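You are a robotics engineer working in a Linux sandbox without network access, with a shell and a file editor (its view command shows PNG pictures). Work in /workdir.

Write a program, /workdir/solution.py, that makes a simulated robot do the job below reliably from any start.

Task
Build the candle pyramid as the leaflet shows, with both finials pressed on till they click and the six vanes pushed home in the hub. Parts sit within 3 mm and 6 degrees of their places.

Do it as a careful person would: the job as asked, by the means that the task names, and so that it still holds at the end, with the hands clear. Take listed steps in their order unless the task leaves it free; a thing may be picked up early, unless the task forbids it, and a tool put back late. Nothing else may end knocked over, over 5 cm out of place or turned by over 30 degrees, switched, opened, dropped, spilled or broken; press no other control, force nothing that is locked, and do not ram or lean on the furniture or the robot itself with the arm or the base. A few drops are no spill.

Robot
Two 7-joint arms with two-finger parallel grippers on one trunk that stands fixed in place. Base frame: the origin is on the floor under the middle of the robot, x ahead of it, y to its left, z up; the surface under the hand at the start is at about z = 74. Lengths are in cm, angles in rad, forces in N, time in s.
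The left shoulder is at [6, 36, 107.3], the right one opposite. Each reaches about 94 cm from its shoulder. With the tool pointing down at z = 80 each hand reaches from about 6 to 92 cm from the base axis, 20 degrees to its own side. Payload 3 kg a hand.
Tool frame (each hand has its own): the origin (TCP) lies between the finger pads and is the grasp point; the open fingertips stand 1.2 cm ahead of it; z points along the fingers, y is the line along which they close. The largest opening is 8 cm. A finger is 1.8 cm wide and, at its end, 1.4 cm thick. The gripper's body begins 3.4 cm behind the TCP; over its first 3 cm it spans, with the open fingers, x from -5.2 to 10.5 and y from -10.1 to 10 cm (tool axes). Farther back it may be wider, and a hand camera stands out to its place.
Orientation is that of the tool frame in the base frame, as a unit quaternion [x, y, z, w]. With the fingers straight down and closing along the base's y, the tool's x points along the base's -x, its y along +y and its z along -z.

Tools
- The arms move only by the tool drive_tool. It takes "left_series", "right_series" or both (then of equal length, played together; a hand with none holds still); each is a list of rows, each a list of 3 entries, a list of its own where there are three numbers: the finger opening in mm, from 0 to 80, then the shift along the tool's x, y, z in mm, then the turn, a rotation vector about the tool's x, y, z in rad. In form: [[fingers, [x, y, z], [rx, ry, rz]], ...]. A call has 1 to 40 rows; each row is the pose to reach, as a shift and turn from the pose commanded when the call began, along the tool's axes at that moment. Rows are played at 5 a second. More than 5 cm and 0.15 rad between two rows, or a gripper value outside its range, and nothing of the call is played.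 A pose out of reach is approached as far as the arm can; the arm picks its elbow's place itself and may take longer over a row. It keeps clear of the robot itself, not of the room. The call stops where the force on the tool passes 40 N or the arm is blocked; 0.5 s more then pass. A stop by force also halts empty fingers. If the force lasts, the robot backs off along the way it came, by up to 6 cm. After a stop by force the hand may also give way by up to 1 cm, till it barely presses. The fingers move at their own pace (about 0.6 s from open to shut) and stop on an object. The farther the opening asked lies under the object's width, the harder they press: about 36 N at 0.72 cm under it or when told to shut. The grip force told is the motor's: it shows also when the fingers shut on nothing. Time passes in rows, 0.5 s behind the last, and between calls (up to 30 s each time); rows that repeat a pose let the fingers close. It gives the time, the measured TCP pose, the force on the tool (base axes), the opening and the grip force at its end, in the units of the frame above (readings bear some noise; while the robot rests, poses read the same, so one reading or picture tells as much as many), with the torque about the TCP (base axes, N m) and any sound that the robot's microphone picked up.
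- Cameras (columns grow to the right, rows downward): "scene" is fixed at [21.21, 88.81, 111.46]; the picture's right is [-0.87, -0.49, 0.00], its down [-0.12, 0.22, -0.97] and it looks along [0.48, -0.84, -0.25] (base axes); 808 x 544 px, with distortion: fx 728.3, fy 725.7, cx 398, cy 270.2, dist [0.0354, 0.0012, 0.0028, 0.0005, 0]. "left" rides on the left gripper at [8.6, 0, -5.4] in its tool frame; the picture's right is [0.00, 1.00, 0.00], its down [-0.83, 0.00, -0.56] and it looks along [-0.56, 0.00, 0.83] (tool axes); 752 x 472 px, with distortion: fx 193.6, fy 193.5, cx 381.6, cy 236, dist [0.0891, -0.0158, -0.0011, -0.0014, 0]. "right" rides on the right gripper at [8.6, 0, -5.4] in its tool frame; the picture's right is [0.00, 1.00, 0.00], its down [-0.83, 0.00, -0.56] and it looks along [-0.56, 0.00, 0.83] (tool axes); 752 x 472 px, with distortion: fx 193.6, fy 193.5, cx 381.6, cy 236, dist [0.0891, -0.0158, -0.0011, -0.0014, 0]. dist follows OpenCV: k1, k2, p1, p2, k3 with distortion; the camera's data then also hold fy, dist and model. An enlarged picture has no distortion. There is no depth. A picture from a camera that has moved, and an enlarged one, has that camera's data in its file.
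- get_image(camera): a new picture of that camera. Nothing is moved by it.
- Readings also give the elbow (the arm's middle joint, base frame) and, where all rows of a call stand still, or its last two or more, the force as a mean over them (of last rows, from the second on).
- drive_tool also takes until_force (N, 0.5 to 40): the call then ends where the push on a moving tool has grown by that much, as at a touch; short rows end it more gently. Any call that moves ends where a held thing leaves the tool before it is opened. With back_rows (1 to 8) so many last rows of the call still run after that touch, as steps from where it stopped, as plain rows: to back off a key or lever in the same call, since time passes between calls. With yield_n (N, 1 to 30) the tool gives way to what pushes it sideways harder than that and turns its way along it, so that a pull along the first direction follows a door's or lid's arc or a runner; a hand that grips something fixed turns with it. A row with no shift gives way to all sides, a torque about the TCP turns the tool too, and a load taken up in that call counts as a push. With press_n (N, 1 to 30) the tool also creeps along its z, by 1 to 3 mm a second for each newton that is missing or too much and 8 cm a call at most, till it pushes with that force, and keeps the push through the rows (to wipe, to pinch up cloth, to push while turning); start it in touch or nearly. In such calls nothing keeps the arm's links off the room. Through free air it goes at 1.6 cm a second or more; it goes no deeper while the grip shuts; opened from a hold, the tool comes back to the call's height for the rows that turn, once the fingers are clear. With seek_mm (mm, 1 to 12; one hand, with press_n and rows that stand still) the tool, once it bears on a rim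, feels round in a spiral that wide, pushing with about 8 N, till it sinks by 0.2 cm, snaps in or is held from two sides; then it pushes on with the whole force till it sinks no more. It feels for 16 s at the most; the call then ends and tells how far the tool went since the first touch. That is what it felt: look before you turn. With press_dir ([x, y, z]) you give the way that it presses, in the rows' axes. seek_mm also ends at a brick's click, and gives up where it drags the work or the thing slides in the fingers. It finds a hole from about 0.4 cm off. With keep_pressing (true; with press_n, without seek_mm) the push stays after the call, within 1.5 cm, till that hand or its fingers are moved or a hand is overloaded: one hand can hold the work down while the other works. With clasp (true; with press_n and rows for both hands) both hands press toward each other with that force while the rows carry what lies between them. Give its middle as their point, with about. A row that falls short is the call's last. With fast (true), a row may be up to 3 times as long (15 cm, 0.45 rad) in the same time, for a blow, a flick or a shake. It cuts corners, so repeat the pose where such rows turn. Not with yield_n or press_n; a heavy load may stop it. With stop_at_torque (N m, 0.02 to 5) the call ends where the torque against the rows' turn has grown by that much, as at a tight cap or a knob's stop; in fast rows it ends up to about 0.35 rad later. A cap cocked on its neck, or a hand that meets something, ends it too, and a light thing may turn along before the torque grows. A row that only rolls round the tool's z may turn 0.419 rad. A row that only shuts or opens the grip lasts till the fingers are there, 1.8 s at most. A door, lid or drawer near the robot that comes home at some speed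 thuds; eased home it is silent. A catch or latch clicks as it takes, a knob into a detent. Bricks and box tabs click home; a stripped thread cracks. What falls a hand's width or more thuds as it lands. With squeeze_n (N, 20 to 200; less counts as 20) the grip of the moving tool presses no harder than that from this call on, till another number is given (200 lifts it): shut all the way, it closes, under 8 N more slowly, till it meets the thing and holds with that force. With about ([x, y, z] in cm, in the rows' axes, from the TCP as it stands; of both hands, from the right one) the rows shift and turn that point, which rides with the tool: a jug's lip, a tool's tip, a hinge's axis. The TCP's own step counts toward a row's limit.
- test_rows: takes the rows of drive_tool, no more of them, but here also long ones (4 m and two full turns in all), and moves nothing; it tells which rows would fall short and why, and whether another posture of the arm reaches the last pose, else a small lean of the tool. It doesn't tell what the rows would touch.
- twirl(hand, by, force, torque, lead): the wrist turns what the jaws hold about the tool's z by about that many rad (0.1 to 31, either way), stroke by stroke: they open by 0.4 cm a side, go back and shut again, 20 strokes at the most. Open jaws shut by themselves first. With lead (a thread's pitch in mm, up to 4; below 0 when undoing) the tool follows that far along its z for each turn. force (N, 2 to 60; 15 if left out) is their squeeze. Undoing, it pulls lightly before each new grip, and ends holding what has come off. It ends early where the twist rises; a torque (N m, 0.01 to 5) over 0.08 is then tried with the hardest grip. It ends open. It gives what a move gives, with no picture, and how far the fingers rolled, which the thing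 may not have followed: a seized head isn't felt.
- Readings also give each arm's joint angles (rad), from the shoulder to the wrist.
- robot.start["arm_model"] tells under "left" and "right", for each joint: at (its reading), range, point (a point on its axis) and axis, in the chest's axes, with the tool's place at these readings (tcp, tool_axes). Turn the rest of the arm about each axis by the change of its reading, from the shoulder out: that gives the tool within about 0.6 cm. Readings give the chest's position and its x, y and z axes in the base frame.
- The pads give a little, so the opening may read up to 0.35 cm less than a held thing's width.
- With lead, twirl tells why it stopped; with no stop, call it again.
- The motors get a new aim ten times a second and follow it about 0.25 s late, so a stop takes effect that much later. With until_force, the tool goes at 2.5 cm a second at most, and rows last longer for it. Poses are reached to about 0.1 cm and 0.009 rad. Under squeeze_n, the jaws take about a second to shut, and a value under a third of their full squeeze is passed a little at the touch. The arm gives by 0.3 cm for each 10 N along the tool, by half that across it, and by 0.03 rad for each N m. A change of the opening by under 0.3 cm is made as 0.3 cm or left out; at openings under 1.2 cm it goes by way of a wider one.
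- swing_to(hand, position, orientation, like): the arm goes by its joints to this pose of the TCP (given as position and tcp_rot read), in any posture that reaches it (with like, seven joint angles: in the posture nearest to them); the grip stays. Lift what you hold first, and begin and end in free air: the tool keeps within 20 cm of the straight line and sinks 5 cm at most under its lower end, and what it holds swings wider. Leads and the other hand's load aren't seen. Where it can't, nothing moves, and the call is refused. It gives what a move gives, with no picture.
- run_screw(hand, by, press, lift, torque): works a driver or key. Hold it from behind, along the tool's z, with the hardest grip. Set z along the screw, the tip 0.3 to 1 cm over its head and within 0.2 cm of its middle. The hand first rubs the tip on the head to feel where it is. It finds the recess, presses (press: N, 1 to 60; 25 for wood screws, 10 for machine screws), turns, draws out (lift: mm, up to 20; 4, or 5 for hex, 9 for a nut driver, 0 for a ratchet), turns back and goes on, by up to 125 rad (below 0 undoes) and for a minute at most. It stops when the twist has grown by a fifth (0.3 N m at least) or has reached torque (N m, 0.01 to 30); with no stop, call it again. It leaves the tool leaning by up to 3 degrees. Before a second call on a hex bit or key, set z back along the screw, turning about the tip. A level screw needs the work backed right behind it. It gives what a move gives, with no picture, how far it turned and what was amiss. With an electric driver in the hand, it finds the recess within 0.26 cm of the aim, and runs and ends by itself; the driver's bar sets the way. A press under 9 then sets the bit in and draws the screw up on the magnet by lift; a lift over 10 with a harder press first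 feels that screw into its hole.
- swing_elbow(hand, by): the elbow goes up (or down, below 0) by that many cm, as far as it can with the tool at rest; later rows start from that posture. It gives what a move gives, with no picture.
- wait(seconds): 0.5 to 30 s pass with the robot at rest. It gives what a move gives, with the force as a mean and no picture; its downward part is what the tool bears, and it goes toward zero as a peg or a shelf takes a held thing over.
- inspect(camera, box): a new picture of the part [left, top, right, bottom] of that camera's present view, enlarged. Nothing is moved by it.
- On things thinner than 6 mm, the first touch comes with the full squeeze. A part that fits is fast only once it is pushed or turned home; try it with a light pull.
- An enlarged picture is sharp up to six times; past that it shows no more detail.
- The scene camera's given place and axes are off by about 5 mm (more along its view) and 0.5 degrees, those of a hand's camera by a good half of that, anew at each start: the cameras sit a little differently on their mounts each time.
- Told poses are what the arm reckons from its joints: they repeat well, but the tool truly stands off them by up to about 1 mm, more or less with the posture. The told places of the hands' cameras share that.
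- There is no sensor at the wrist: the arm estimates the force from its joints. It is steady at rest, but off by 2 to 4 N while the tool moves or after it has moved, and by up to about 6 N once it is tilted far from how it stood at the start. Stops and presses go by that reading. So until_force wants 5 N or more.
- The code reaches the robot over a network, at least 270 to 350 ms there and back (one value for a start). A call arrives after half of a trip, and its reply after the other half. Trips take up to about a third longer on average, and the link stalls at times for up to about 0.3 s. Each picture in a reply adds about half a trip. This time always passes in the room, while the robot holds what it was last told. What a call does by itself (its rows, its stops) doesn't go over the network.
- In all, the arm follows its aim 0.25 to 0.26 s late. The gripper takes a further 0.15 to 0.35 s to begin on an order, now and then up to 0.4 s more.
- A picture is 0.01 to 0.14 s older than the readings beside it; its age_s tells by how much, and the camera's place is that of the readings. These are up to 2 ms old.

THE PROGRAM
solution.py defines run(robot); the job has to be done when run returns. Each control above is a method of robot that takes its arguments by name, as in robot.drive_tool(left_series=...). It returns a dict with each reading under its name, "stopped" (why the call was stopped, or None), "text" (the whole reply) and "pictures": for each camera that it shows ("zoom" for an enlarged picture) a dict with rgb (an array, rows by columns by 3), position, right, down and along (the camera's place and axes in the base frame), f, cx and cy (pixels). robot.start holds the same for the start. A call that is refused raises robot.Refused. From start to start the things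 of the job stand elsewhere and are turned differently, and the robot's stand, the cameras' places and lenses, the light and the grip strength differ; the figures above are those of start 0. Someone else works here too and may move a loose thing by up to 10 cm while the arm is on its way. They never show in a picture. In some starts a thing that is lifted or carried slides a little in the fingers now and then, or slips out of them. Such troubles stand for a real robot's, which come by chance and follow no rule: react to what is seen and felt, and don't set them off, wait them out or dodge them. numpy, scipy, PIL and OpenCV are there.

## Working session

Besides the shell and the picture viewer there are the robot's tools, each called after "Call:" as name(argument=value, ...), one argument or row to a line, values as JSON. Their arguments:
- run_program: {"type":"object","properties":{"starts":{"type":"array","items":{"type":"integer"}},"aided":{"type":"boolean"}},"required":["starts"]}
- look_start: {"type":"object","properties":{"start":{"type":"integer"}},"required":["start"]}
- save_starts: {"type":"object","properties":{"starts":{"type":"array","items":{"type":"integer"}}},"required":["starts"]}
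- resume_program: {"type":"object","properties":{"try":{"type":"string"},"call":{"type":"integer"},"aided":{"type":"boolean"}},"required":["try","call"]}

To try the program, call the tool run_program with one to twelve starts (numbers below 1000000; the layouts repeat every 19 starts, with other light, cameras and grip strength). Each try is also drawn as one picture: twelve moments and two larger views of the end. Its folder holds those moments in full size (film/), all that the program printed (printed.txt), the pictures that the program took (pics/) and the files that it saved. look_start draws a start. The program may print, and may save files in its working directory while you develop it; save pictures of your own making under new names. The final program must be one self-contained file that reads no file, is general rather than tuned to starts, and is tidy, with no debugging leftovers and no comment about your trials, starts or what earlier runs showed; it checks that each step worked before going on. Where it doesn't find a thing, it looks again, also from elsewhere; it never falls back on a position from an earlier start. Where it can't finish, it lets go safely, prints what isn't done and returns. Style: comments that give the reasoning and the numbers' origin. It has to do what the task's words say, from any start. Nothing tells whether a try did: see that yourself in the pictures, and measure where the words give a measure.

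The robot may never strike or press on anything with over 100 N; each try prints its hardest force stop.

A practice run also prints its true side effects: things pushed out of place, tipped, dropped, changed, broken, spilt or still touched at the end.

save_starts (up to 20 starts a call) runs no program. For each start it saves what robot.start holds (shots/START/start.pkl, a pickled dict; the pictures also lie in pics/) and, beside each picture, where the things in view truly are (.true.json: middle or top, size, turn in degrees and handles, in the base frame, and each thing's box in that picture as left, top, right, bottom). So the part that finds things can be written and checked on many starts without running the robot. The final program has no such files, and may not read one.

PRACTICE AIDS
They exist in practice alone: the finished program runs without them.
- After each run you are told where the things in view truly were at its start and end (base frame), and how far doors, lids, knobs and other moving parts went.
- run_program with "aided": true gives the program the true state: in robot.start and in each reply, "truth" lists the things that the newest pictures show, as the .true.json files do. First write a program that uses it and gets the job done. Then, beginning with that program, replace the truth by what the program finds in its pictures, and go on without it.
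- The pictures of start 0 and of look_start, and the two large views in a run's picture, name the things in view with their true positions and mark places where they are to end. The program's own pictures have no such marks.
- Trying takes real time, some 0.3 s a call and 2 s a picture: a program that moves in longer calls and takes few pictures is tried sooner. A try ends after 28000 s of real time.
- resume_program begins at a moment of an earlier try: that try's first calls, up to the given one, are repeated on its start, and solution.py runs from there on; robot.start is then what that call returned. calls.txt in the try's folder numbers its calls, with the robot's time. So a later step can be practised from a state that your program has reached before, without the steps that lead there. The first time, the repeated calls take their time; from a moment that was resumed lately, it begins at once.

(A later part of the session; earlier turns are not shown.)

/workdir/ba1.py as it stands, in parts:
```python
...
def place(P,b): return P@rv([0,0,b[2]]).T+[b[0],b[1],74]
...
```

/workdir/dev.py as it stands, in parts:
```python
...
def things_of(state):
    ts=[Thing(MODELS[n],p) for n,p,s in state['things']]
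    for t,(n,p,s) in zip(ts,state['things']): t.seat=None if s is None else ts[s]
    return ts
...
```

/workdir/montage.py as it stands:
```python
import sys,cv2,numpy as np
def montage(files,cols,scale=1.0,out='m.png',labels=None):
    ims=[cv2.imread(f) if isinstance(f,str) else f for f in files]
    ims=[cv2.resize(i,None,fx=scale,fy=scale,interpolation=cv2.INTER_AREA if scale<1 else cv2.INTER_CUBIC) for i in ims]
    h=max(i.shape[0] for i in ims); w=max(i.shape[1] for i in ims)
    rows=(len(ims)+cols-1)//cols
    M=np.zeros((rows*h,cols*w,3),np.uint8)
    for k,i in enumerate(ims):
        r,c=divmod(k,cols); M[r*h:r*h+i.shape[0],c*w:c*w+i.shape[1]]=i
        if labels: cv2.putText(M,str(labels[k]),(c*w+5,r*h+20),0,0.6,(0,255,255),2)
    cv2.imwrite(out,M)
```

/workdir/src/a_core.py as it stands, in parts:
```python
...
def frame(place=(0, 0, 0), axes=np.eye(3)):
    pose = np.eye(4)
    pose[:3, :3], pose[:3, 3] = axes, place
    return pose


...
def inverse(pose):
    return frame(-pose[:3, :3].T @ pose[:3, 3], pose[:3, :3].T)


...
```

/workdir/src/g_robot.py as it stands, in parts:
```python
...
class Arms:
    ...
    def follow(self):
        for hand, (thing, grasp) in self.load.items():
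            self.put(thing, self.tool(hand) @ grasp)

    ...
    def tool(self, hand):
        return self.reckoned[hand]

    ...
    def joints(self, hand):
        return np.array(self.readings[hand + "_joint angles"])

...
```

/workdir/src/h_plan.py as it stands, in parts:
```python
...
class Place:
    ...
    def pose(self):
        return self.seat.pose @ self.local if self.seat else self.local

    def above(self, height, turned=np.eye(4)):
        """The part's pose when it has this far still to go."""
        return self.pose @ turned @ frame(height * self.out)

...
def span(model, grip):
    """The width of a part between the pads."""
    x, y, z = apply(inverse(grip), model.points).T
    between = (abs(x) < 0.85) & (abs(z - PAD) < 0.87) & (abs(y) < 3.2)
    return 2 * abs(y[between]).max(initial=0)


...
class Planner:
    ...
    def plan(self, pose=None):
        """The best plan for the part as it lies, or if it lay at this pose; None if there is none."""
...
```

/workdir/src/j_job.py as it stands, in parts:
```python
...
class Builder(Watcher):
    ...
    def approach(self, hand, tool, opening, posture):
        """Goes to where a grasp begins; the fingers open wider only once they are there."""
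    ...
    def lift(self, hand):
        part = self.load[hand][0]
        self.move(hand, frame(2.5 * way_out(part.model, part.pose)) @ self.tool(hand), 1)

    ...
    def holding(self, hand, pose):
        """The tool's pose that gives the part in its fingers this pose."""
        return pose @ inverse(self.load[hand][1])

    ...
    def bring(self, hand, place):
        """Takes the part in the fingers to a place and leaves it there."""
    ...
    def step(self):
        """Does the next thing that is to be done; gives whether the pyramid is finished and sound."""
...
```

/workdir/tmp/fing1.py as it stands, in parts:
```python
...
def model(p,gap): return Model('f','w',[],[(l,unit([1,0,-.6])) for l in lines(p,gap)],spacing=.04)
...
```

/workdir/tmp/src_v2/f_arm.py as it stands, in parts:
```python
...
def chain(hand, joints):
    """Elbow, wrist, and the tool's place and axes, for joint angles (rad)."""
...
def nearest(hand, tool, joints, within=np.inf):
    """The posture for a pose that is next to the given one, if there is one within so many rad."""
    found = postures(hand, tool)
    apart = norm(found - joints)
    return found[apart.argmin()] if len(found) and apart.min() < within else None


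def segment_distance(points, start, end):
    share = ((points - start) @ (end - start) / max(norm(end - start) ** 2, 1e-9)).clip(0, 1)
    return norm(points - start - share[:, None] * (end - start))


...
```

Call:
run_program(
  starts=[1,3,0,2,4,5,6,7,8,9],
)

```text
start 1: the program ran to its end; ended at 2026 s after 958 calls; force stops 0; side effects: none; picture: runs/020_start1/film.png
truly, at the start (base frame, cm): candle pyramid base middle [79.4, 6.4, 75.9], turned -9.0 degrees; pyramid turntable middle [75.3, 49.6, 82.3], turned -24.0 degrees; little green tree middle [60.4, 13.9, 76.8], turned 136.0 degrees; little green tree middle [77.7, 40.0, 76.8], turned -60.0 degrees; little green tree middle [64.2, 46.9, 76.8], turned 73.0 degrees; red candle middle [66.4, 38.0, 77.7], turned -90.0 degrees; red candle middle [66.4, 33.0, 77.7], turned -90.0 degrees; red candle middle [66.4, 28.0, 77.7], turned -90.0 degrees; red candle middle [66.4, 23.0, 77.7], turned -90.0 degrees; pale pyramid post middle [83.5, 35.0, 82.5], turned -90.0 degrees; pale pyramid post middle [83.5, 40.0, 82.5], turned -90.0 degrees; pyramid crossbar middle [81.6, -36.8, 74.7], turned -100.0 degrees; fan hub middle [77.6, -14.6, 75.2], turned -87.0 degrees; fan vane middle [68.3, -13.0, 75.4], turned 0.0 degrees; fan vane middle [68.3, -18.0, 75.4], turned 0.0 degrees; fan vane middle [68.3, -23.0, 75.4], turned 0.0 degrees
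truly, at the end (base frame, cm): candle pyramid base middle [48.6, -0.8, 75.9], turned 0.0 degrees; pyramid turntable middle [48.6, -0.8, 83.6], turned -178.0 degrees; little green tree middle [45.9, -2.6, 80.2], turned 148.0 degrees; little green tree middle [48.5, 2.5, 80.2], turned -130.0 degrees; little green tree middle [51.5, -2.3, 80.2], turned -155.0 degrees; red candle middle [53.4, -6.5, 79.3], turned 31.0 degrees; red candle middle [43.9, -6.5, 79.3], turned -107.0 degrees; red candle middle [43.9, 4.9, 79.3], turned 33.0 degrees; red candle middle [53.4, 4.9, 79.3], turned -49.0 degrees; pale pyramid post middle [55.6, -0.8, 82.1], turned -107.0 degrees; pale pyramid post middle [41.6, -0.8, 82.1], turned -48.0 degrees; pyramid crossbar middle [48.7, -0.8, 87.6], turned 0.0 degrees; fan hub middle [48.6, -0.8, 91.8], turned 139.0 degrees; fan vane middle [49.9, 4.9, 91.7], turned 77.0 degrees; fan vane middle [68.3, -18.0, 75.4], turned 0.0 degrees; fan vane middle [68.3, -23.0, 75.4], turned 0.0 degrees
Setback: the turntable has slipped out of the fingers
Setback: the right arm was stopped on its way (stopped (right hand): the held thing left the tool; the commanded pose is now the measured one)
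Setback: no hub is to be seen
Setback: no hub is to be seen
Setback: no hub is to be seen
Setback: no hub is to be seen
Setback: no hub is to be seen
Setback: no hub is to be seen
Setback: no hub is to be seen
Setback: no hub is to be seen
Setback: no hub is to be seen
Setback: no hub is to be seen
Setback: no hub is to be seen
Setback: no hub is to be seen
Setback: no hub is to be seen
Not done: 6 x vane

start 3: the program ran to its end; ended at 868 s after 499 calls; force stops 0; side effects: none; picture: runs/020_start3/film.png
truly, at the start (base frame, cm): candle pyramid base middle [51.7, -0.5, 75.9], turned -133.0 degrees; pyramid turntable middle [73.4, 8.0, 82.3], turned 54.0 degrees; little green tree middle [48.9, 37.9, 76.8], turned -50.0 degrees; little green tree middle [84.4, 12.5, 76.8], turned -140.0 degrees; little green tree middle [81.1, 38.1, 76.8], turned -103.0 degrees; red candle middle [56.4, 33.0, 77.7], turned -90.0 degrees; red candle middle [56.4, 28.0, 77.7], turned -90.0 degrees; red candle middle [56.4, 23.0, 77.7], turned -90.0 degrees; red candle middle [56.4, 18.0, 77.7], turned -90.0 degrees; pale pyramid post middle [73.5, 30.0, 82.5], turned -90.0 degrees; pale pyramid post middle [73.5, 35.0, 82.5], turned -90.0 degrees; pyramid crossbar middle [72.7, -29.5, 74.7], turned 169.0 degrees; fan hub middle [77.9, -17.7, 75.2], turned -70.0 degrees; fan vane middle [58.3, -18.0, 75.4], turned 0.0 degrees; fan vane middle [58.3, -23.0, 75.4], turned 0.0 degrees; fan vane middle [58.3, -28.0, 75.4], turned 0.0 degrees
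truly, at the end (base frame, cm): candle pyramid base middle [47.1, -1.1, 75.9], turned -100.0 degrees; pyramid turntable middle [47.1, -1.1, 83.6], turned 139.0 degrees; little green tree middle [49.3, 1.4, 80.2], turned 100.0 degrees; little green tree middle [43.9, -0.5, 80.2], turned -171.0 degrees; little green tree middle [48.2, -4.2, 80.2], turned 64.0 degrees; red candle middle [53.5, 2.7, 79.3], turned 151.0 degrees; red candle middle [51.9, -6.7, 79.3], turned -9.0 degrees; red candle middle [40.8, -4.8, 79.3], turned 9.0 degrees; red candle middle [42.4, 4.6, 79.3], turned -109.0 degrees; pale pyramid post middle [48.3, 5.8, 82.1], turned 131.0 degrees; pale pyramid post middle [45.9, -8.0, 82.1], turned 148.0 degrees; pyramid crossbar middle [47.1, -1.1, 87.6], turned -100.0 degrees; fan hub middle [47.1, -1.0, 91.8], turned -41.0 degrees; fan vane middle [52.6, 0.7, 91.9], turned 17.0 degrees; fan vane middle [48.4, 4.6, 91.8], turned 77.0 degrees; fan vane middle [58.3, -18.0, 75.4], turned 0.0 degrees
Setback: the right hand fell short: out of reach
Setback: the right hand fell short: out of reach
Setback: the right hand fell short: out of reach
Setback: the right hand fell short: out of reach
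Setback: the right hand fell short: out of reach
Setback: the right hand fell short: out of reach
Setback: the right hand fell short: out of reach
Setback: the right hand fell short: out of reach
Setback: the right hand fell short: out of reach
Setback: the right hand fell short: out of reach
Setback: the right hand fell short: out of reach
Setback: the right hand fell short: out of reach
Setback: the right hand fell short: out of reach
Setback: the right hand fell short: out of reach
Setback: the right hand fell short: out of reach
Not done: 4 x vane

start 0: the program ran to its end; ended at 1401 s after 705 calls; force stops 0; side effects: none; picture: runs/020_start0/film.png
truly, at the start (base frame, cm): candle pyramid base middle [73.0, -0.7, 75.9], turned 95.0 degrees; pyramid turntable middle [75.3, 44.9, 82.3], turned -111.0 degrees; little green tree middle [61.3, 8.9, 75.0], turned 130.0 degrees; little green tree middle [88.6, 4.0, 76.8], turned 38.0 degrees; little green tree middle [89.9, 17.3, 76.8], turned 99.0 degrees; red candle middle [61.4, 33.0, 77.7], turned -90.0 degrees; red candle middle [61.4, 28.0, 77.7], turned -90.0 degrees; red candle middle [61.4, 23.0, 77.7], turned -90.0 degrees; red candle middle [61.4, 18.0, 77.7], turned -90.0 degrees; pale pyramid post middle [78.5, 30.0, 82.5], turned -90.0 degrees; pale pyramid post middle [78.5, 35.0, 82.5], turned -90.0 degrees; pyramid crossbar middle [83.1, -23.9, 74.7], turned 81.0 degrees; fan hub middle [73.5, -24.3, 75.2], turned -92.0 degrees; fan vane middle [63.6, -17.0, 75.4], turned -6.0 degrees; fan vane middle [63.3, -23.0, 75.4], turned 0.0 degrees; fan vane middle [63.6, -27.8, 75.4], turned -5.0 degrees
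truly, at the end (base frame, cm): candle pyramid base middle [46.7, 8.2, 75.9], turned 53.0 degrees; pyramid turntable middle [46.7, 8.2, 83.6], turned 174.0 degrees; little green tree middle [49.4, 6.3, 80.2], turned 90.0 degrees; little green tree middle [47.1, 11.5, 80.2], turned -38.0 degrees; little green tree middle [43.7, 6.9, 80.2], turned 172.0 degrees; red candle middle [54.1, 8.7, 79.3], turned 43.0 degrees; red candle middle [48.4, 1.0, 79.3], turned 144.0 degrees; red candle middle [39.4, 7.8, 79.3], turned 22.0 degrees; red candle middle [45.0, 15.4, 79.3], turned -136.0 degrees; pale pyramid post middle [50.9, 13.8, 82.1], turned 163.0 degrees; pale pyramid post middle [42.6, 2.6, 82.1], turned 87.0 degrees; pyramid crossbar middle [46.7, 8.2, 87.6], turned 53.0 degrees; fan hub middle [46.8, 8.2, 91.8], turned 118.0 degrees; fan vane middle [43.5, 3.3, 92.1], turned -124.0 degrees; fan vane middle [49.4, 3.0, 91.9], turned -64.0 degrees; fan vane middle [52.7, 7.8, 91.8], turned -5.0 degrees
Setback: the base has not stayed where it was put
Setback: the tree does not go in
Setback: the right arm has no free way to [42. 17. 94.]
Setback: the right arm was stopped on its way (stopped (right hand): the held thing left the tool; the commanded pose is now the measured one)
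Setback: the right arm has no free way to [42. 17. 94.]
Setback: the right arm has no free way to [42. 17. 94.]
Setback: the right arm has no free way to [42. 17. 94.]
Not done: 2 x vane

start 2: the program ran to its end; ended at 1758 s after 868 calls; force stops 0; side effects: none; picture: runs/020_start2/film.png
truly, at the start (base frame, cm): candle pyramid base middle [56.8, 1.1, 75.9], turned -79.0 degrees; pyramid turntable middle [61.7, 20.4, 81.9], turned -110.0 degrees; little green tree middle [42.2, 36.9, 76.8], turned 75.0 degrees; little green tree middle [55.5, 40.5, 76.8], turned 101.0 degrees; little green tree middle [42.7, 7.8, 76.8], turned -97.0 degrees; red candle middle [51.4, 33.0, 77.7], turned -90.0 degrees; red candle middle [51.4, 28.0, 77.7], turned -90.0 degrees; red candle middle [51.4, 23.0, 77.7], turned -90.0 degrees; red candle middle [51.4, 18.0, 77.7], turned -90.0 degrees; pale pyramid post middle [68.5, 30.0, 82.5], turned -90.0 degrees; pale pyramid post middle [68.5, 35.0, 82.5], turned -90.0 degrees; pyramid crossbar middle [67.9, -30.2, 74.7], turned 100.0 degrees; fan hub middle [69.8, -15.5, 75.2], turned -100.0 degrees; fan vane middle [53.3, -18.0, 75.4], turned 0.0 degrees; fan vane middle [53.3, -23.0, 75.4], turned 0.0 degrees; fan vane middle [57.2, -28.0, 75.2], turned -4.0 degrees
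truly, at the end (base frame, cm): candle pyramid base middle [40.0, -7.1, 75.9], turned -119.0 degrees; pyramid turntable middle [40.0, -7.1, 83.6], turned -64.0 degrees; little green tree middle [37.1, -8.5, 80.2], turned 1.0 degrees; little green tree middle [42.8, -8.9, 80.2], turned -94.0 degrees; little green tree middle [40.3, -3.8, 80.2], turned 108.0 degrees; red candle middle [32.8, -8.5, 79.3], turned -171.0 degrees; red candle middle [37.5, -0.2, 79.3], turned -91.0 degrees; red candle middle [47.3, -5.7, 79.3], turned -131.0 degrees; red candle middle [42.6, -14.0, 79.3], turned -31.0 degrees; pale pyramid post middle [36.6, -13.2, 82.1], turned -169.0 degrees; pale pyramid post middle [43.5, -1.0, 82.1], turned 151.0 degrees; pyramid crossbar middle [40.1, -7.1, 87.6], turned -119.0 degrees; fan hub middle [40.0, -7.1, 91.8], turned -118.0 degrees; fan vane middle [46.0, -7.1, 92.0], turned -1.0 degrees; fan vane middle [42.9, -2.0, 92.1], turned 60.0 degrees; fan vane middle [34.2, -7.1, 92.0], turned 180.0 degrees
Setback: the hub is not where it was
Setback: the vane does not go in
Setback: no hand can bring a vane to its place
Setback: no hand can bring a tree to its place
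Setback: no tree is to be seen
Setback: no hand can bring a tree to its place
Setback: no tree is to be seen
Setback: no tree is to be seen
Setback: no hand can bring a tree to its place
Not done: 2 x tree

start 4: the program ran to its end; ended at 998 s after 544 calls; force stops 0; side effects: none; picture: runs/020_start4/film.png
truly, at the start (base frame, cm): candle pyramid base middle [81.1, 3.8, 75.9], turned 99.0 degrees; pyramid turntable middle [93.0, 26.5, 82.3], turned -30.0 degrees; little green tree middle [59.8, 22.9, 76.8], turned -116.0 degrees; little green tree middle [60.2, 1.5, 76.8], turned 32.0 degrees; little green tree middle [76.3, 40.1, 76.8], turned -24.0 degrees; red candle middle [66.4, 33.0, 77.7], turned -90.0 degrees; red candle middle [66.4, 28.0, 77.7], turned -90.0 degrees; red candle middle [66.4, 23.0, 77.7], turned -90.0 degrees; red candle middle [66.4, 18.0, 77.7], turned -90.0 degrees; pale pyramid post middle [83.5, 30.0, 82.5], turned -90.0 degrees; pale pyramid post middle [83.5, 35.0, 82.5], turned -90.0 degrees; pyramid crossbar middle [83.9, -46.8, 74.7], turned 67.0 degrees; fan hub middle [79.2, -16.1, 75.2], turned -70.0 degrees; fan vane middle [68.3, -18.0, 75.4], turned 0.0 degrees; fan vane middle [68.3, -23.0, 75.4], turned 0.0 degrees; fan vane middle [68.3, -28.0, 75.4], turned 0.0 degrees
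truly, at the end (base frame, cm): candle pyramid base middle [46.0, -7.1, 75.9], turned 80.0 degrees; pyramid turntable middle [46.0, -7.1, 83.6], turned -163.0 degrees; little green tree middle [49.2, -7.9, 80.2], turned 112.0 degrees; little green tree middle [43.7, -9.5, 80.2], turned -21.0 degrees; little green tree middle [45.1, -4.0, 80.2], turned -136.0 degrees; red candle middle [39.6, -10.9, 79.3], turned -11.0 degrees; red candle middle [41.2, -1.5, 79.3], turned -51.0 degrees; red candle middle [52.4, -3.4, 79.3], turned -134.0 degrees; red candle middle [50.8, -12.8, 79.3], turned 88.0 degrees; pale pyramid post middle [44.8, -14.0, 82.1], turned -169.0 degrees; pale pyramid post middle [47.2, -0.2, 82.1], turned -130.0 degrees; pyramid crossbar middle [46.0, -7.1, 87.6], turned 80.0 degrees; fan hub middle [46.0, -7.1, 91.8], turned 20.0 degrees; fan vane middle [47.1, -1.5, 92.1], turned 78.0 degrees; fan vane middle [41.6, -3.2, 92.0], turned 138.0 degrees; fan vane middle [40.5, -9.0, 92.0], turned -162.0 degrees
The pyramid is built.

start 5: the program ran to its end; ended at 1099 s after 580 calls; force stops 0; side effects: none; picture: runs/020_start5/film.png
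truly, at the start (base frame, cm): candle pyramid base middle [80.5, 17.7, 75.9], turned -33.0 degrees; pyramid turntable middle [55.7, 49.0, 82.3], turned 110.0 degrees; little green tree middle [73.6, 40.7, 76.8], turned 3.0 degrees; little green tree middle [42.8, 9.5, 76.8], turned -140.0 degrees; little green tree middle [52.1, 13.3, 75.0], turned 138.0 degrees; red candle middle [51.4, 38.0, 77.7], turned -90.0 degrees; red candle middle [51.4, 33.0, 77.7], turned -90.0 degrees; red candle middle [51.4, 28.0, 77.7], turned -90.0 degrees; red candle middle [51.4, 23.0, 77.7], turned -90.0 degrees; pale pyramid post middle [68.5, 35.0, 82.5], turned -90.0 degrees; pale pyramid post middle [68.5, 40.0, 82.5], turned -90.0 degrees; pyramid crossbar middle [67.3, -38.2, 74.7], turned 39.0 degrees; fan hub middle [68.0, -10.0, 75.2], turned -88.0 degrees; fan vane middle [53.3, -13.0, 75.4], turned 0.0 degrees; fan vane middle [53.8, -17.8, 75.4], turned 3.0 degrees; fan vane middle [53.3, -23.0, 75.4], turned 0.0 degrees
truly, at the end (base frame, cm): candle pyramid base middle [39.0, -4.1, 75.9], turned -120.0 degrees; pyramid turntable middle [39.0, -4.1, 83.6], turned 61.0 degrees; little green tree middle [36.1, -5.8, 80.2], turned 175.0 degrees; little green tree middle [38.9, -0.8, 80.2], turned 148.0 degrees; little green tree middle [41.8, -5.6, 80.2], turned 136.0 degrees; red candle middle [31.7, -5.3, 79.3], turned 9.0 degrees; red candle middle [36.4, 2.9, 79.3], turned -130.0 degrees; red candle middle [46.3, -2.8, 79.3], turned 51.0 degrees; red candle middle [41.5, -11.0, 79.3], turned 170.0 degrees; pale pyramid post middle [35.4, -10.1, 82.1], turned 170.0 degrees; pale pyramid post middle [42.5, 2.0, 82.1], turned 131.0 degrees; pyramid crossbar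 middle [38.9, -4.0, 87.6], turned 60.0 degrees; fan hub middle [39.0, -4.0, 91.8], turned -120.0 degrees; fan vane middle [35.9, -9.0, 92.1], turned -122.0 degrees; fan vane middle [41.7, -9.1, 92.1], turned -62.0 degrees; fan vane middle [44.8, -4.2, 92.0], turned -2.0 degrees
The pyramid is built.

start 6: the program ran to its end; ended at 1058 s after 544 calls; force stops 0; side effects: pyramid vane is still touched; picture: runs/020_start6/film.png
truly, at the start (base frame, cm): candle pyramid base middle [44.7, 2.2, 75.9], turned 20.0 degrees; pyramid turntable middle [80.1, 21.3, 81.9], turned 145.0 degrees; little green tree middle [49.3, 28.2, 76.8], turned 45.0 degrees; little green tree middle [82.9, 10.7, 76.8], turned -85.0 degrees; little green tree middle [78.3, 38.5, 76.8], turned -174.0 degrees; red candle middle [56.4, 38.0, 77.7], turned -90.0 degrees; red candle middle [56.4, 33.0, 77.7], turned -90.0 degrees; red candle middle [56.4, 28.0, 77.7], turned -90.0 degrees; red candle middle [56.4, 23.0, 77.7], turned -90.0 degrees; pale pyramid post middle [73.5, 35.0, 82.5], turned -90.0 degrees; pale pyramid post middle [73.5, 40.0, 82.5], turned -90.0 degrees; pyramid crossbar middle [74.7, -40.8, 74.7], turned -87.0 degrees; fan hub middle [76.4, -12.6, 75.2], turned -63.0 degrees; fan vane middle [58.3, -13.0, 75.4], turned 0.0 degrees; fan vane middle [58.3, -18.0, 75.4], turned 0.0 degrees; fan vane middle [58.3, -23.0, 75.4], turned 0.0 degrees
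truly, at the end (base frame, cm): candle pyramid base middle [44.7, 2.1, 75.9], turned 20.0 degrees; pyramid turntable middle [44.8, 2.1, 83.6], turned -157.0 degrees; little green tree middle [43.5, 5.2, 80.2], turned -22.0 degrees; little green tree middle [42.8, -0.5, 80.2], turned 27.0 degrees; little green tree middle [48.0, 1.7, 80.2], turned 137.0 degrees; red candle middle [51.2, -1.6, 79.3], turned 168.0 degrees; red candle middle [42.2, -4.8, 79.3], turned -67.0 degrees; red candle middle [38.3, 5.8, 79.3], turned 90.0 degrees; red candle middle [47.3, 9.1, 79.3], turned -32.0 degrees; pale pyramid post middle [51.3, 4.5, 82.1], turned 150.0 degrees; pale pyramid post middle [38.2, -0.2, 82.1], turned 130.0 degrees; pyramid crossbar middle [44.7, 2.2, 87.6], turned 20.0 degrees; fan hub middle [44.8, 2.1, 91.8], turned 83.0 degrees; fan vane middle [34.0, 6.5, 100.9], turned 143.0 degrees; fan vane middle [58.3, -18.0, 75.4], turned 0.0 degrees; fan vane middle [58.3, -23.0, 75.4], turned 0.0 degrees
Setback: the tree has slipped out of the fingers
Setback: the left hand fell short: stopped in row 1 (left hand): the held thing left the tool; the commanded pose is now the measured one
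Setback: the right arm was stopped on its way (stopped (right hand): the held thing left the tool; the commanded pose is now the measured one)
Setback: the right hand fell short: out of reach
Setback: the right hand fell short: out of reach
Setback: the right hand fell short: out of reach
Setback: the right hand fell short: out of reach
Setback: the right hand fell short: out of reach
Setback: the right hand fell short: out of reach
Setback: the right hand fell short: out of reach
Setback: the right hand fell short: out of reach
Setback: the right hand fell short: out of reach
Setback: the right hand fell short: out of reach
Setback: the right hand fell short: out of reach
Setback: the right hand fell short: out of reach
The right hand could not withdraw: the right hand fell short: out of reach
Not done: 6 x vane

start 7: the program ran to its end; ended at 1276 s after 657 calls; force stops 0; side effects: none; picture: runs/020_start7/film.png
truly, at the start (base frame, cm): candle pyramid base middle [71.3, -3.0, 75.9], turned 80.0 degrees; pyramid turntable middle [90.3, -1.3, 82.3], turned 77.0 degrees; little green tree middle [60.0, 25.3, 76.8], turned -108.0 degrees; little green tree middle [68.7, 38.2, 76.8], turned -163.0 degrees; little green tree middle [57.2, 5.6, 76.8], turned -151.0 degrees; red candle middle [66.4, 28.0, 77.7], turned -90.0 degrees; red candle middle [66.4, 23.0, 77.7], turned -90.0 degrees; red candle middle [66.4, 18.0, 77.7], turned -90.0 degrees; red candle middle [66.4, 13.0, 77.7], turned -90.0 degrees; pale pyramid post middle [83.5, 25.0, 82.5], turned -90.0 degrees; pale pyramid post middle [83.5, 30.0, 82.5], turned -90.0 degrees; pyramid crossbar middle [82.9, -49.1, 74.7], turned -102.0 degrees; fan hub middle [79.8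, -29.3, 75.2], turned -113.0 degrees; fan vane middle [68.5, -22.4, 75.4], turned 4.0 degrees; fan vane middle [68.3, -28.0, 75.4], turned 0.0 degrees; fan vane middle [68.3, -33.0, 75.4], turned 0.0 degrees
truly, at the end (base frame, cm): candle pyramid base middle [46.2, -6.9, 75.9], turned 120.0 degrees; pyramid turntable middle [46.2, -6.8, 83.6], turned 179.0 degrees; little green tree middle [43.3, -8.4, 80.2], turned -99.0 degrees; little green tree middle [49.0, -8.6, 80.2], turned 6.0 degrees; little green tree middle [46.2, -3.6, 80.2], turned -163.0 degrees; red candle middle [48.7, 0.1, 79.3], turned -91.0 degrees; red candle middle [53.5, -8.1, 79.3], turned 169.0 degrees; red candle middle [43.7, -13.8, 79.3], turned 9.0 degrees; red candle middle [38.9, -5.6, 79.3], turned -72.0 degrees; pale pyramid post middle [42.6, -0.8, 82.1], turned -150.0 degrees; pale pyramid post middle [49.7, -12.9, 82.1], turned -129.0 degrees; pyramid crossbar middle [46.2, -6.9, 87.6], turned -60.0 degrees; fan hub middle [46.2, -6.8, 91.8], turned -60.0 degrees; fan vane middle [49.3, -1.7, 92.0], turned 58.0 degrees; fan vane middle [43.4, -1.8, 92.0], turned 118.0 degrees; fan vane middle [40.1, -6.6, 92.0], turned 177.0 degrees
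Setback: no hand can bring a vane to its place
Setback: no hand can bring a vane to its place
Setback: no hand can bring a vane to its place
Setback: no hand can bring a vane to its place
Setback: no hand can bring a vane to its place
Not done: 1 x vane

start 8: the program ran to its end; ended at 1563 s after 727 calls; force stops 0; side effects: none; picture: runs/020_start8/film.png
truly, at the start (base frame, cm): candle pyramid base middle [47.1, 4.1, 75.9], turned -120.0 degrees; pyramid turntable middle [85.2, 15.0, 82.3], turned -19.0 degrees; little green tree middle [71.5, 16.8, 76.8], turned -43.0 degrees; little green tree middle [82.5, 24.1, 76.8], turned -95.0 degrees; little green tree middle [52.1, 24.4, 76.8], turned -121.0 degrees; red candle middle [56.4, 38.0, 77.7], turned -90.0 degrees; red candle middle [56.4, 33.0, 77.7], turned -90.0 degrees; red candle middle [56.4, 28.0, 77.7], turned -90.0 degrees; red candle middle [56.4, 23.0, 77.7], turned -90.0 degrees; pale pyramid post middle [73.5, 35.0, 82.5], turned -90.0 degrees; pale pyramid post middle [73.5, 40.0, 82.5], turned -90.0 degrees; pyramid crossbar middle [79.3, -2.0, 74.7], turned -97.0 degrees; fan hub middle [68.6, -17.9, 75.2], turned -67.0 degrees; fan vane middle [58.9, -12.9, 75.4], turned -4.0 degrees; fan vane middle [58.3, -18.0, 75.4], turned 0.0 degrees; fan vane middle [58.6, -22.9, 75.4], turned -3.0 degrees
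truly, at the end (base frame, cm): candle pyramid base middle [47.1, 4.1, 75.9], turned -120.0 degrees; pyramid turntable middle [47.1, 4.1, 83.6], turned -110.0 degrees; little green tree middle [49.6, 6.2, 80.2], turned -143.0 degrees; little green tree middle [44.0, 5.2, 80.2], turned -75.0 degrees; little green tree middle [47.7, 0.8, 80.2], turned -42.0 degrees; red candle middle [54.4, 5.4, 79.3], turned 128.0 degrees; red candle middle [49.6, -2.9, 79.3], turned -30.0 degrees; red candle middle [39.8, 2.8, 79.3], turned 49.0 degrees; red candle middle [44.6, 11.0, 79.3], turned 31.0 degrees; pale pyramid post middle [50.6, 10.1, 82.1], turned 168.0 degrees; pale pyramid post middle [43.6, -2.0, 82.1], turned -69.0 degrees; pyramid crossbar middle [43.3, 28.2, 75.1], turned -7.0 degrees; fan hub middle [68.6, -17.9, 75.2], turned -67.0 degrees; fan vane middle [58.9, -12.9, 75.4], turned -4.0 degrees; fan vane middle [58.3, -18.0, 75.4], turned 0.0 degrees; fan vane middle [58.6, -22.9, 75.4], turned -3.0 degrees
Setback: the crossbar is not as it was in the fingers
Setback: the crossbar does not go in
Setback: the crossbar has not stayed where it was put
Setback: no crossbar is to be seen
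Setback: no crossbar is to be seen
Setback: no crossbar is to be seen
Setback: no crossbar is to be seen
Setback: no crossbar is to be seen
Setback: no crossbar is to be seen
Setback: no crossbar is to be seen
Setback: no crossbar is to be seen
Setback: no crossbar is to be seen
Setback: no crossbar is to be seen
Setback: no crossbar is to be seen
Setback: no crossbar is to be seen
Not done: 1 x crossbar, 2 x finial, 1 x hub, 6 x vane

start 9: the program ran to its end; ended at 1132 s after 652 calls; force stops 0; side effects: none; picture: runs/020_start9/film.png
truly, at the start (base frame, cm): candle pyramid base middle [70.2, 2.1, 75.9], turned -9.0 degrees; pyramid turntable middle [85.2, 26.6, 82.3], turned 10.0 degrees; little green tree middle [71.6, 45.8, 76.8], turned -143.0 degrees; little green tree middle [50.1, 33.2, 76.8], turned 140.0 degrees; little green tree middle [48.8, 3.2, 76.8], turned 112.0 degrees; red candle middle [56.4, 38.0, 77.7], turned -90.0 degrees; red candle middle [56.4, 33.0, 77.7], turned -90.0 degrees; red candle middle [56.4, 28.0, 77.7], turned -90.0 degrees; red candle middle [56.4, 23.0, 77.7], turned -90.0 degrees; pale pyramid post middle [73.5, 35.0, 82.5], turned -90.0 degrees; pale pyramid post middle [73.5, 40.0, 82.5], turned -90.0 degrees; pyramid crossbar middle [76.5, -32.5, 74.7], turned -86.0 degrees; fan hub middle [69.2, -14.9, 75.2], turned -86.0 degrees; fan vane middle [58.3, -13.0, 75.4], turned 0.0 degrees; fan vane middle [58.3, -18.0, 75.4], turned 0.0 degrees; fan vane middle [58.3, -23.0, 75.4], turned 0.0 degrees
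truly, at the end (base frame, cm): candle pyramid base middle [38.0, -4.0, 75.9], turned 60.0 degrees; pyramid turntable middle [38.0, -4.0, 83.6], turned 0.0 degrees; little green tree middle [38.0, -7.3, 80.2], turned 109.0 degrees; little green tree middle [35.1, -2.3, 80.2], turned -170.0 degrees; little green tree middle [40.8, -2.3, 80.2], turned 120.0 degrees; red candle middle [45.2, -2.7, 79.3], turned 108.0 degrees; red candle middle [40.5, -10.9, 79.3], turned 69.0 degrees; red candle middle [30.7, -5.2, 79.3], turned -71.0 degrees; red candle middle [35.5, 3.0, 79.3], turned -130.0 degrees; pale pyramid post middle [41.5, 2.1, 82.1], turned 170.0 degrees; pale pyramid post middle [34.5, -10.0, 82.1], turned -171.0 degrees; pyramid crossbar middle [38.0, -4.0, 87.6], turned 60.0 degrees; fan hub middle [38.0, -4.0, 91.8], turned 54.0 degrees; fan vane middle [32.1, -3.2, 92.0], turned 172.0 degrees; fan vane middle [34.5, -8.6, 92.0], turned -128.0 degrees; fan vane middle [40.3, -9.6, 92.0], turned -69.0 degrees
Setback: the left arm has no free way to [35. -2. 84.]
Setback: the vane does not go in
Setback: the right arm has no free way to [ 36. -34. 108.]
Setback: the right arm has no free way to [34.  5. 94.]
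Setback: no hand can bring a vane to its place
Setback: no hand can bring a vane to its place
Not done: 1 x vane
```

```bash
cd /workdir; cp solution.py tmp/sol_020.py; cat > tmp/ev.sh <<'E'
# events of a run without the routine lines
grep -v -E "^[0-9]+ (seat|load|miss|gap|look|gauge|down|press|short|lay|calibrate|plan|align|HEARD snap|FORCE drive_tool drive<press)" runs/$1/dev.txt | cut -c1-${2:-150} | awk '{k=$0; sub(/^[0-9]+ /,"",k); if (seen[k]++<1) print}'
E
for s in 0 1 2 3 4 5 6 7 8 9; do echo "== $s $(tail -1 runs/020_start$s/dev.txt)"; bash tmp/ev.sh 020_start$s 130 | grep -v " end " | head -14; done
```

```text
== 0 1401 end 1784.93 250.79
85 survey []
110 STOP drive_tool drive<bring<carry<site<step stopped in row 9 (left hand): the force on the tool changed by as much as w [ 0.  
114 SETBACK the base has not stayed where it was put
348 REFUSED swing_to it found no way there; nothing moved
362 STOP drive_tool drive<push_in<insert<bring<carry stopped in row 4 (left hand): the force on the tool changed by as much as w [
411 FORCE drive_tool drive<move<aim<insert<bring None [ 0.  1. 20.] [ 1. -1.  0.]
413 FORCE drive_tool drive<move<aim<insert<bring None [ 2.  3. 28.] [ 1. -0.  0.]
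415 FORCE drive_tool drive<move<aim<insert<bring None [ 2.  2. 20.] [0. 0. 0.]
419 STOP drive_tool drive<push_in<insert<bring<carry stopped in row 3 (left hand): the force on the tool changed by as much as w [
439 SETBACK the tree does not go in
497 FORCE drive_tool drive<move<aim<insert<bring None [-1.  0. 16.] [-0. -0.  0.]
738 STOP drive_tool drive<push_in<insert<bring<carry stopped in row 8 (left hand): the force on the tool changed by as much as w [
848 seek crossbar [ 82.98 -23.99  74.67] [ 80.68 -15.1   74.67]
1172 SETBACK the right arm has no free way to [42. 17. 94.]
== 1 2026 end 1982.79 353.17
123 survey []
172 STOP drive_tool drive<move<travel<bring<carry stopped in row 2 (left hand): the held thing left the tool; the commanded p [-1.
177 SETBACK the turntable has slipped out of the fingers
695 STOP swing_to sweep<travel<bring<carry<fill stopped (right hand): the held thing left the tool; the commanded pose is n [-2.  
695 SETBACK the right arm was stopped on its way (stopped (right hand): the held thing left the tool; the commanded pose is now th
869 STOP drive_tool drive<push_in<insert<bring<carry stopped in row 6 (right hand): the force on the tool changed by as much as  [
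1076 SETBACK no hub is to be seen
1138 survey [('vane', 1)]
== 2 1758 end 2270.34 553.26
160 survey []
201 creep [-0.  0.] 2.30
730 STOP drive_tool drive<push_in<insert<bring<carry stopped in row 6 (right hand): the force on the tool changed by as much as  [
858 SETBACK the hub is not where it was
915 REFUSED swing_to it found no way there; nothing moved
993 SETBACK the vane does not go in
1199 SETBACK no hand can bring a vane to its place
1303 SETBACK no hand can bring a tree to its place
1397 survey [('tree', 1)]
1397 SETBACK no tree is to be seen
== 3 868 end 984.25 110.62
111 survey []
802 REFUSED swing_to it found no way there; nothing moved
813 SETBACK the right hand fell short: out of reach
== 4 998 end 1222.82 136.82
139 survey []
791 REFUSED swing_to it found no way there; nothing moved
== 5 1098 end 1352.13 156.54
129 survey []
285 STOP drive_tool drive<push_in<insert<bring<carry stopped in row 5 (right hand): the force on the tool changed by as much as  [
748 STOP drive_tool drive<push_in<insert<bring<carry stopped in row 6 (right hand): the force on the tool changed by as much as  [
917 REFUSED swing_to it found no way there; nothing moved
== 6 1058 end 1174.02 182.86
113 survey []
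130 creep [-0.01 -0.  ] 2.10
276 STOP drive_tool drive<move<lift<take<carry stopped in row 3 (left hand): the held thing left the tool; the commanded p [ 1.  2
276 SETBACK the tree has slipped out of the fingers
542 STOP drive_tool drive<move<travel<bring<carry stopped in row 1 (left hand): the held thing left the tool; the commanded p [ 0.
542 SETBACK the left hand fell short: stopped in row 1 (left hand): the held thing left the tool; the commanded pose is now the me
884 STOP swing_to sweep<travel<bring<carry<fill stopped (right hand): the held thing left the tool; the commanded pose is n [ 0.  
884 SETBACK the right arm was stopped on its way (stopped (right hand): the held thing left the tool; the commanded pose is now th
1018 REFUSED swing_to it found no way there; nothing moved
1031 SETBACK the right hand fell short: out of reach
== 7 1276 end 1438.15 182.89
118 survey []
787 REFUSED swing_to it found no way there; nothing moved
1003 SETBACK no hand can bring a vane to its place
== 8 1563 end 1532.38 253.96
106 survey []
532 SETBACK the crossbar is not as it was in the fingers
600 STOP drive_tool drive<push_in<insert<bring<step stopped in row 15 (left hand): the force on the tool changed by as much as  [-
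618 STOP drive_tool drive<push_in<insert<bring<step stopped in row 19 (left hand): the force on the tool changed by as much as  [-
674 SETBACK the crossbar does not go in
730 SETBACK the crossbar has not stayed where it was put
791 survey [('crossbar', 1)]
791 SETBACK no crossbar is to be seen
== 9 1132 end 1415.90 142.75
94 survey []
207 SETBACK the left arm has no free way to [35. -2. 84.]
747 REFUSED swing_to it found no way there; nothing moved
795 SETBACK the vane does not go in
796 SETBACK the right arm has no free way to [ 36. -34. 108.]
993 SETBACK the right arm has no free way to [34.  5. 94.]
1060 SETBACK no hand can bring a vane to its place
```

```bash
cd /workdir; for s in 3 6 4 5 7 9 2; do echo "== $s"; grep -E "plan vane|REFUSED|SETBACK" runs/020_start$s/dev.txt | cut -c1-110 | uniq -f1 -c | head -12 | awk '{$1=$1};1'; done; grep -n -A14 "^[0-9]* 79[89]\.\|^[0-9]* 80[0-3]\." runs/020_start3/calls.txt | awk '{printf "%s ", $0}' | cut -c1-900
```

```text
== 3
1 696 plan vane [ 58.3 -18. 75.3] 6.8 cpu97 right [ 5.7 -0. 0.66] pitch -30
1 729 plan vane [ 58.3 -23. 75.3] 11.3 cpu99 right [ 5.7 -0. 0.66] pitch -30
1 782 plan vane [ 58.3 -28. 75.3] 6.4 cpu107 right [ 5.7 -0. 0.66] pitch -30
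1 802 REFUSED swing_to it found no way there; nothing moved
15 813 SETBACK the right hand fell short: out of reach
1 846 REFUSED swing_to it found no way there; nothing moved
== 6
1 276 SETBACK the tree has slipped out of the fingers
1 542 SETBACK the left hand fell short: stopped in row 1 (left hand): the held thing left the tool; the commande
1 884 SETBACK the right arm was stopped on its way (stopped (right hand): the held thing left the tool; the comm
1 1000 plan vane [ 58.3 -13. 75.3] 6.8 cpu180 right [ 5.7 -0. 0.66] pitch -30
1 1018 REFUSED swing_to it found no way there; nothing moved
12 1031 SETBACK the right hand fell short: out of reach
== 4
1 744 plan vane [ 68.2 -18. 75.3] 11.3 cpu115 right [5.55 0. 1.08] pitch -0
1 778 plan vane [ 68.2 -23. 75.3] 7.5 cpu117 right [ 5.7 -0. 0.66] pitch -30
1 791 REFUSED swing_to it found no way there; nothing moved
1 818 plan vane [ 68.2 -28. 75.3] 7.6 cpu120 right [ 5.7 -0. 0.66] pitch -30
1 836 REFUSED swing_to it found no way there; nothing moved
1 857 plan vane [ 68.2 -33. 75.3] 8.4 cpu123 right [ 5.7 -0. 0.66] pitch -30
1 895 plan vane [ 68.2 -37.9 75.3] 7.1 cpu125 right [ 5.7 -0. 0.66] pitch -30
1 929 plan vane [ 68.2 -42.9 75.3] 7.8 cpu127 right [ 5.7 -0. 0.66] pitch -30
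== 5
1 833 plan vane [ 53.3 -23. 75.3] 5.5 cpu132 right [ 5.7 -0. 0.66] pitch -30
1 865 plan vane [ 53.7 -28.3 75.3] 8.1 cpu134 right [ 5.7 -0. 0.66] pitch -30
1 902 plan vane [ 53.3 -33. 75.3] 5.9 cpu138 right [ 5.7 -0. 0.66] pitch -30
1 917 REFUSED swing_to it found no way there; nothing moved
1 944 plan vane [ 53.4 -38.1 75.3] 5.6 cpu142 right [ 5.7 -0. 0.66] pitch -30
1 984 plan vane [ 53.2 -13. 75.3] 8.2 cpu146 right [ 5.7 -0. 0.66] pitch -30
1 1010 REFUSED swing_to it found no way there; nothing moved
1 1027 plan vane [ 53.7 -17.8 75.3] 6.4 cpu149 right [ 5.7 -0. 0.66] pitch -30
== 7
1 740 plan vane [ 68.5 -22.5 75.3] 10.2 cpu123 right [ 5.7 -0. 0.66] pitch -30
1 774 plan vane [ 68.2 -28. 75.3] 8.0 cpu125 right [ 5.7 -0. 0.66] pitch -30
1 787 REFUSED swing_to it found no way there; nothing moved
1 824 plan vane [ 68.2 -33.1 75.3] 7.1 cpu129 right [ 5.7 -0. 0.66] pitch -30
1 841 REFUSED swing_to it found no way there; nothing moved
1 867 plan vane [ 68.2 -38.1 75.3] 7.6 cpu132 right [ 5.7 -0. 0.66] pitch -30
2 888 REFUSED swing_to it found no way there; nothing moved
1 909 plan vane [ 68.2 -43.1 75.3] 6.8 cpu134 right [ 5.7 -0. 0.66] pitch -30
1 941 plan vane [ 68.2 -48.1 75.3] 6.8 cpu136 right [ 5.7 -0. 0.66] pitch -30
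5 1003 SETBACK no hand can bring a vane to its place
== 9
1 207 SETBACK the left arm has no free way to [35. -2. 84.]
1 730 plan vane [ 58.4 -13. 75.3] 7.5 cpu96 right [ 5.7 -0. 0.66] pitch -30
1 747 REFUSED swing_to it found no way there; nothing moved
1 795 SETBACK the vane does not go in
1 796 SETBACK the right arm has no free way to [ 36. -34. 108.]
1 861 plan vane [ 58.4 -18. 75.3] 9.6 cpu113 right [ 5.7 -0. 0.66] pitch -30
1 880 REFUSED swing_to it found no way there; nothing moved
1 897 plan vane [ 58.4 -23. 75.3] 8.0 cpu115 right [ 5.7 -0. 0.66] pitch -30
1 926 plan vane [ 58.8 -28. 75.3] 6.7 cpu117 right [ 5.7 -0. 0.66] pitch -30
1 952 plan vane [ 58.4 -33.1 75.3] 6.5 cpu119 right [ 5.7 -0. 0.66] pitch -30
1 978 plan vane [ 58.7 -38.9 75.3] 8.0 cpu121 right [ 5.7 -0. 0.66] pitch -30
1 993 SETBACK the right arm has no free way to [34. 5. 94.]
== 2
1 788 plan vane [ 53.4 -18.1 75.3] 5.8 cpu92 right [ 5.7 -0. 0.66] pitch -30
1 818 plan vane [ 53.4 -23. 75.3] 8.1 cpu94 right [ 5.7 -0. 0.66] pitch -30
1 858 SETBACK the hub is not where it was
1 915 REFUSED swing_to it found no way there; nothing moved
1 936 plan vane [ 57.2 -28. 75. ] 9.7 cpu106 right [5.55 0. 1.08] pitch -0
1 993 SETBACK the vane does not go in
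1 1062 plan vane [ 53.3 -33. 75.3] 6.2 cpu121 right [ 5.7 -0. 0.66] pitch -30
1 1077 REFUSED swing_to it found no way there; nothing moved
1 1106 plan vane [ 53.3 -38. 75.3] 6.3 cpu126 right [ 5.7 -0. 0.66] pitch -30
2 1131 REFUSED swing_to it found no way there; nothing moved
1 1159 plan vane [ 53.3 -42.9 75.3] 5.2 cpu129 right [ 5.7 -0. 0.66] pitch -30
1 1199 SETBACK no hand can bring a vane to its place
453:453 798.9 s drive_tool 454:454 799.2 s inspect 455:455 802.0 s drive_tool 456-456 806.4 s swing_to 457-457 810.5 s swing_to 458-458 812.4 s drive_tool 459-459 813.4 s drive_tool 460-460 814.4 s drive_tool 461-461 815.4 s drive_tool 462-462 816.4 s drive_tool 463-463 817.5 s drive_tool 464-464 818.5 s drive_tool 465-465 819.5 s drive_tool 466-466 820.5 s drive_tool 467-467 821.6 s drive_tool 468-468 822.6 s drive_tool 469-469 823.6 s drive_tool 
```

```bash
cd /workdir; export OMP_NUM_THREADS=1; cat >> dev.py <<'E'
class _R:
    class Refused(Exception): pass
def builder(run,t=None,cls=None):
    fs=glob.glob(f'runs/{run}/state_*.pkl')
    f=f'runs/{run}/state_end.pkl' if t is None else min((f for f in fs if 'end' not in f),key=lambda f:abs(float(f.split('_')[-1][:-4])-t))
    st=pickle.load(open(f,'rb')); r=_R(); r.start=pickle.load(open('shots/0/start.pkl','rb')); b=(cls or Builder)(r)
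    b.things=things_of(st); b.table,b.mount,b.opening,b.reckoned=st['table'],st['mount'],st['opening'],st['reckoned']
    b.readings.update(st['readings']); b.__dict__.update(st['more']); b.load={h:(b.things[i],g) for h,(i,g) in st['load'].items()}
    for x in b.things: x.clicked=True
    return b
class Sim(Builder):
    "kinematic stand-in: moves are made at once"
    def setq(s,h,q):
        s.readings[h+'_joint angles']=q; s.reckoned[h]=frame(*chain(h,q)[2:]); s.follow()
    def move(s,h,pose,*a,**k):
        q=nearest(h,pose,s.joints(h)); print('  move',h,pose[:3,3].round(1),q.round(2)); s.setq(h,q)
    def sweep(s,h,q,*a):
        P=chain(h,np.linspace(s.joints(h),q,21))[2]
        print('  sweep',h,P[-1].round(1),q.round(2),'off',segment_distance(P,P[0],P[-1]).max().round(1),'top',P[:,2].max().round()); s.setq(h,q)
    def fingers(s,h,o,**k): s.opening[h]=o; s.readings[h+'_finger_gap']=o
    def carry(s,plan):
        h,part=plan.hand,plan.part; tool=part.pose@plan.grip; w=span(part.model,plan.grip)
        print('plan',part.model.name,h,round(plan.cost,1),(plan.place.pose[:3,3]).round(1))
        s.approach(h,tool,w+.7,plan.posture); s.move(h,tool); s.fingers(h,w); s.load[h]=part,inverse(plan.grip); s.errand=plan.place; s.lift(h); s.bring(h,plan.place)
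    def insert(s,h,place,turned): s.move(h,s.holding(h,place.above(0,turned)))
    def confirm(s,*a): pass
    def view_of_joint(s,*a): pass
    def inspect(s,*a): return True
E
cat > tmp/t3.py <<'E'
exec(open('/workdir/dev.py').read())
for run,t in (('020_start3',782),('020_start6',1000),('020_start4',778),('020_start7',867)):
    b=builder(run,t,Sim); print(run,b.joints('right').round(2)); b.step()
    if run[-1] in '36': e=builder(run); print('end',e.joints('right').round(2),e.tool('right')[:3,3])
E
python3 tmp/t3.py
```

```text
020_start3 [ 0.68 -0.46  0.03  2.71  0.02  0.7  -0.01]
plan vane right 6.4 [46.2 -0.2 91.7]
  sweep right [ 62.  -28.   80.3] [ 0.06  0.73  0.07  1.67  0.02  1.26 -3.02] off 5.9 top 103.0
  move right [ 59.5 -28.   76. ] [ 0.06  0.75  0.07  1.77  0.02  1.14 -3.02]
  move right [ 59.5 -28.   78.5] [ 0.06  0.7   0.07  1.78  0.02  1.18 -3.02]
  sweep right [ 34.7  -0.2 113.5] [ 0.78  0.06  0.27  1.82 -0.32  1.85  1.6 ] off 6.2 top 113.0
  move right [39.7  6.1 93.5] [ 0.78  0.49  0.27  1.75 -0.42  1.54  1.74]
  move right [42.2  3.8 93. ] [ 0.76  0.47  0.22  1.78 -0.43  1.5   1.69]
  move right [42.3  6.3 96.2] [ 0.83  0.49  0.19  1.67 -0.4   1.59  1.67]
end [ 0.06 -0.82  0.    2.76  0.    1.2   0.06] [ 36.02 -34.01 107.97]
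020_start6 [ 0.7   0.12  0.08  2.21 -0.02  0.81 -1.  ]
plan vane right 6.8 [43.8  2.9 91.7]
  move right [ 44.7   2.2 100.5] [ 0.84  0.06 -0.06  2.17  0.    0.9  -1.01]
  sweep right [ 62.  -13.   80.3] [ 0.19  0.84  0.19  1.5   0.04  1.31 -2.81] off 2.7 top 101.0
  move right [ 59.5 -13.   76. ] [ 0.19  0.85  0.19  1.6   0.03  1.19 -2.81]
  move right [ 59.5 -13.   78.5] [ 0.2   0.8   0.19  1.62  0.05  1.23 -2.81]
  move right [ 59.5 -13.   90.5] [ 0.16  0.6   0.23  1.62  0.06  1.42 -2.78]
  sweep right [ 33.2   3.4 109.6] [ 0.81  0.11  0.31  1.86 -0.33  1.73  1.64] off 3.1 top 110.0
  move right [36.8  8.7 93.6] [ 0.82  0.47  0.3   1.77 -0.43  1.49  1.76]
  move right [39.5  6.6 93.1] [ 0.81  0.46  0.25  1.8  -0.44  1.46  1.72]
  move right [39.3  8.9 96.4] [ 0.87  0.47  0.21  1.69 -0.41  1.55  1.69]
end [ 0.29  0.45  0.97  1.8  -0.56  1.71  1.9 ] [ 33.46   7.31 101.65]
020_start4 [ 0.18  0.32  0.36  1.94  0.37  1.21 -1.  ]
plan vane right 7.5 [45.  -6.2 91.7]
  sweep right [ 71.9 -22.9  80.3] [ 0.13  1.12  0.07  0.95  0.02  1.59 -2.98] off 4.3 top 97.0
  move right [ 69.4 -22.9  76. ] [ 0.13  1.08  0.08  1.15  0.02  1.43 -2.98]
  move right [ 69.4 -22.9  78.5] [ 0.13  1.03  0.07  1.17  0.02  1.46 -2.98]
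  sweep right [ 38.7   0.2 105.4] [ 1.12  0.18 -0.15  1.87 -0.31  1.66  1.6 ] off 5.8 top 105.0
  move right [38.7  0.2 93.4] [ 1.07  0.32 -0.11  1.99 -0.31  1.4   1.67]
  move right [41.2 -2.1 93. ] [ 1.07  0.32 -0.17  2.02 -0.33  1.36  1.62]
  move right [41.3  0.3 96.1] [ 1.03  0.33 -0.11  1.91 -0.33  1.47  1.62]
020_start7 [-0.12 -0.12  1.09  2.48 -0.7   0.96  1.18]
plan vane right 7.6 [45.7 -8.1 91.7]
  sweep right [ 71.9 -38.1  80.3] [-0.02  1.06 -0.01  1.06 -0.01  1.55 -3.17] off 11.8 top 98.0
  move right [ 69.4 -38.1  76. ] [-0.02  1.03 -0.01  1.23 -0.01  1.4  -3.17]
  move right [ 69.4 -38.1  78.5] [-0.02  0.98 -0.01  1.25 -0.01  1.43 -3.17]
  sweep right [ 41.8 -16.1  97.7] [-0.38 -0.33  0.72  2.61 -2.3  -0.2   1.38] off 23.4 top 106.0
  move right [ 41.8 -16.1  93.7] [-0.26 -0.19  0.66  2.62 -2.43 -0.04  1.5 ]
  move right [ 43.2 -13.   93.2] [-0.35 -0.12  0.78  2.6  -2.14  0.02  1.21]
  move right [ 40.9 -13.7  96.4] [-0.42 -0.34  0.83  2.65 -2.09 -0.16  1.24]
```

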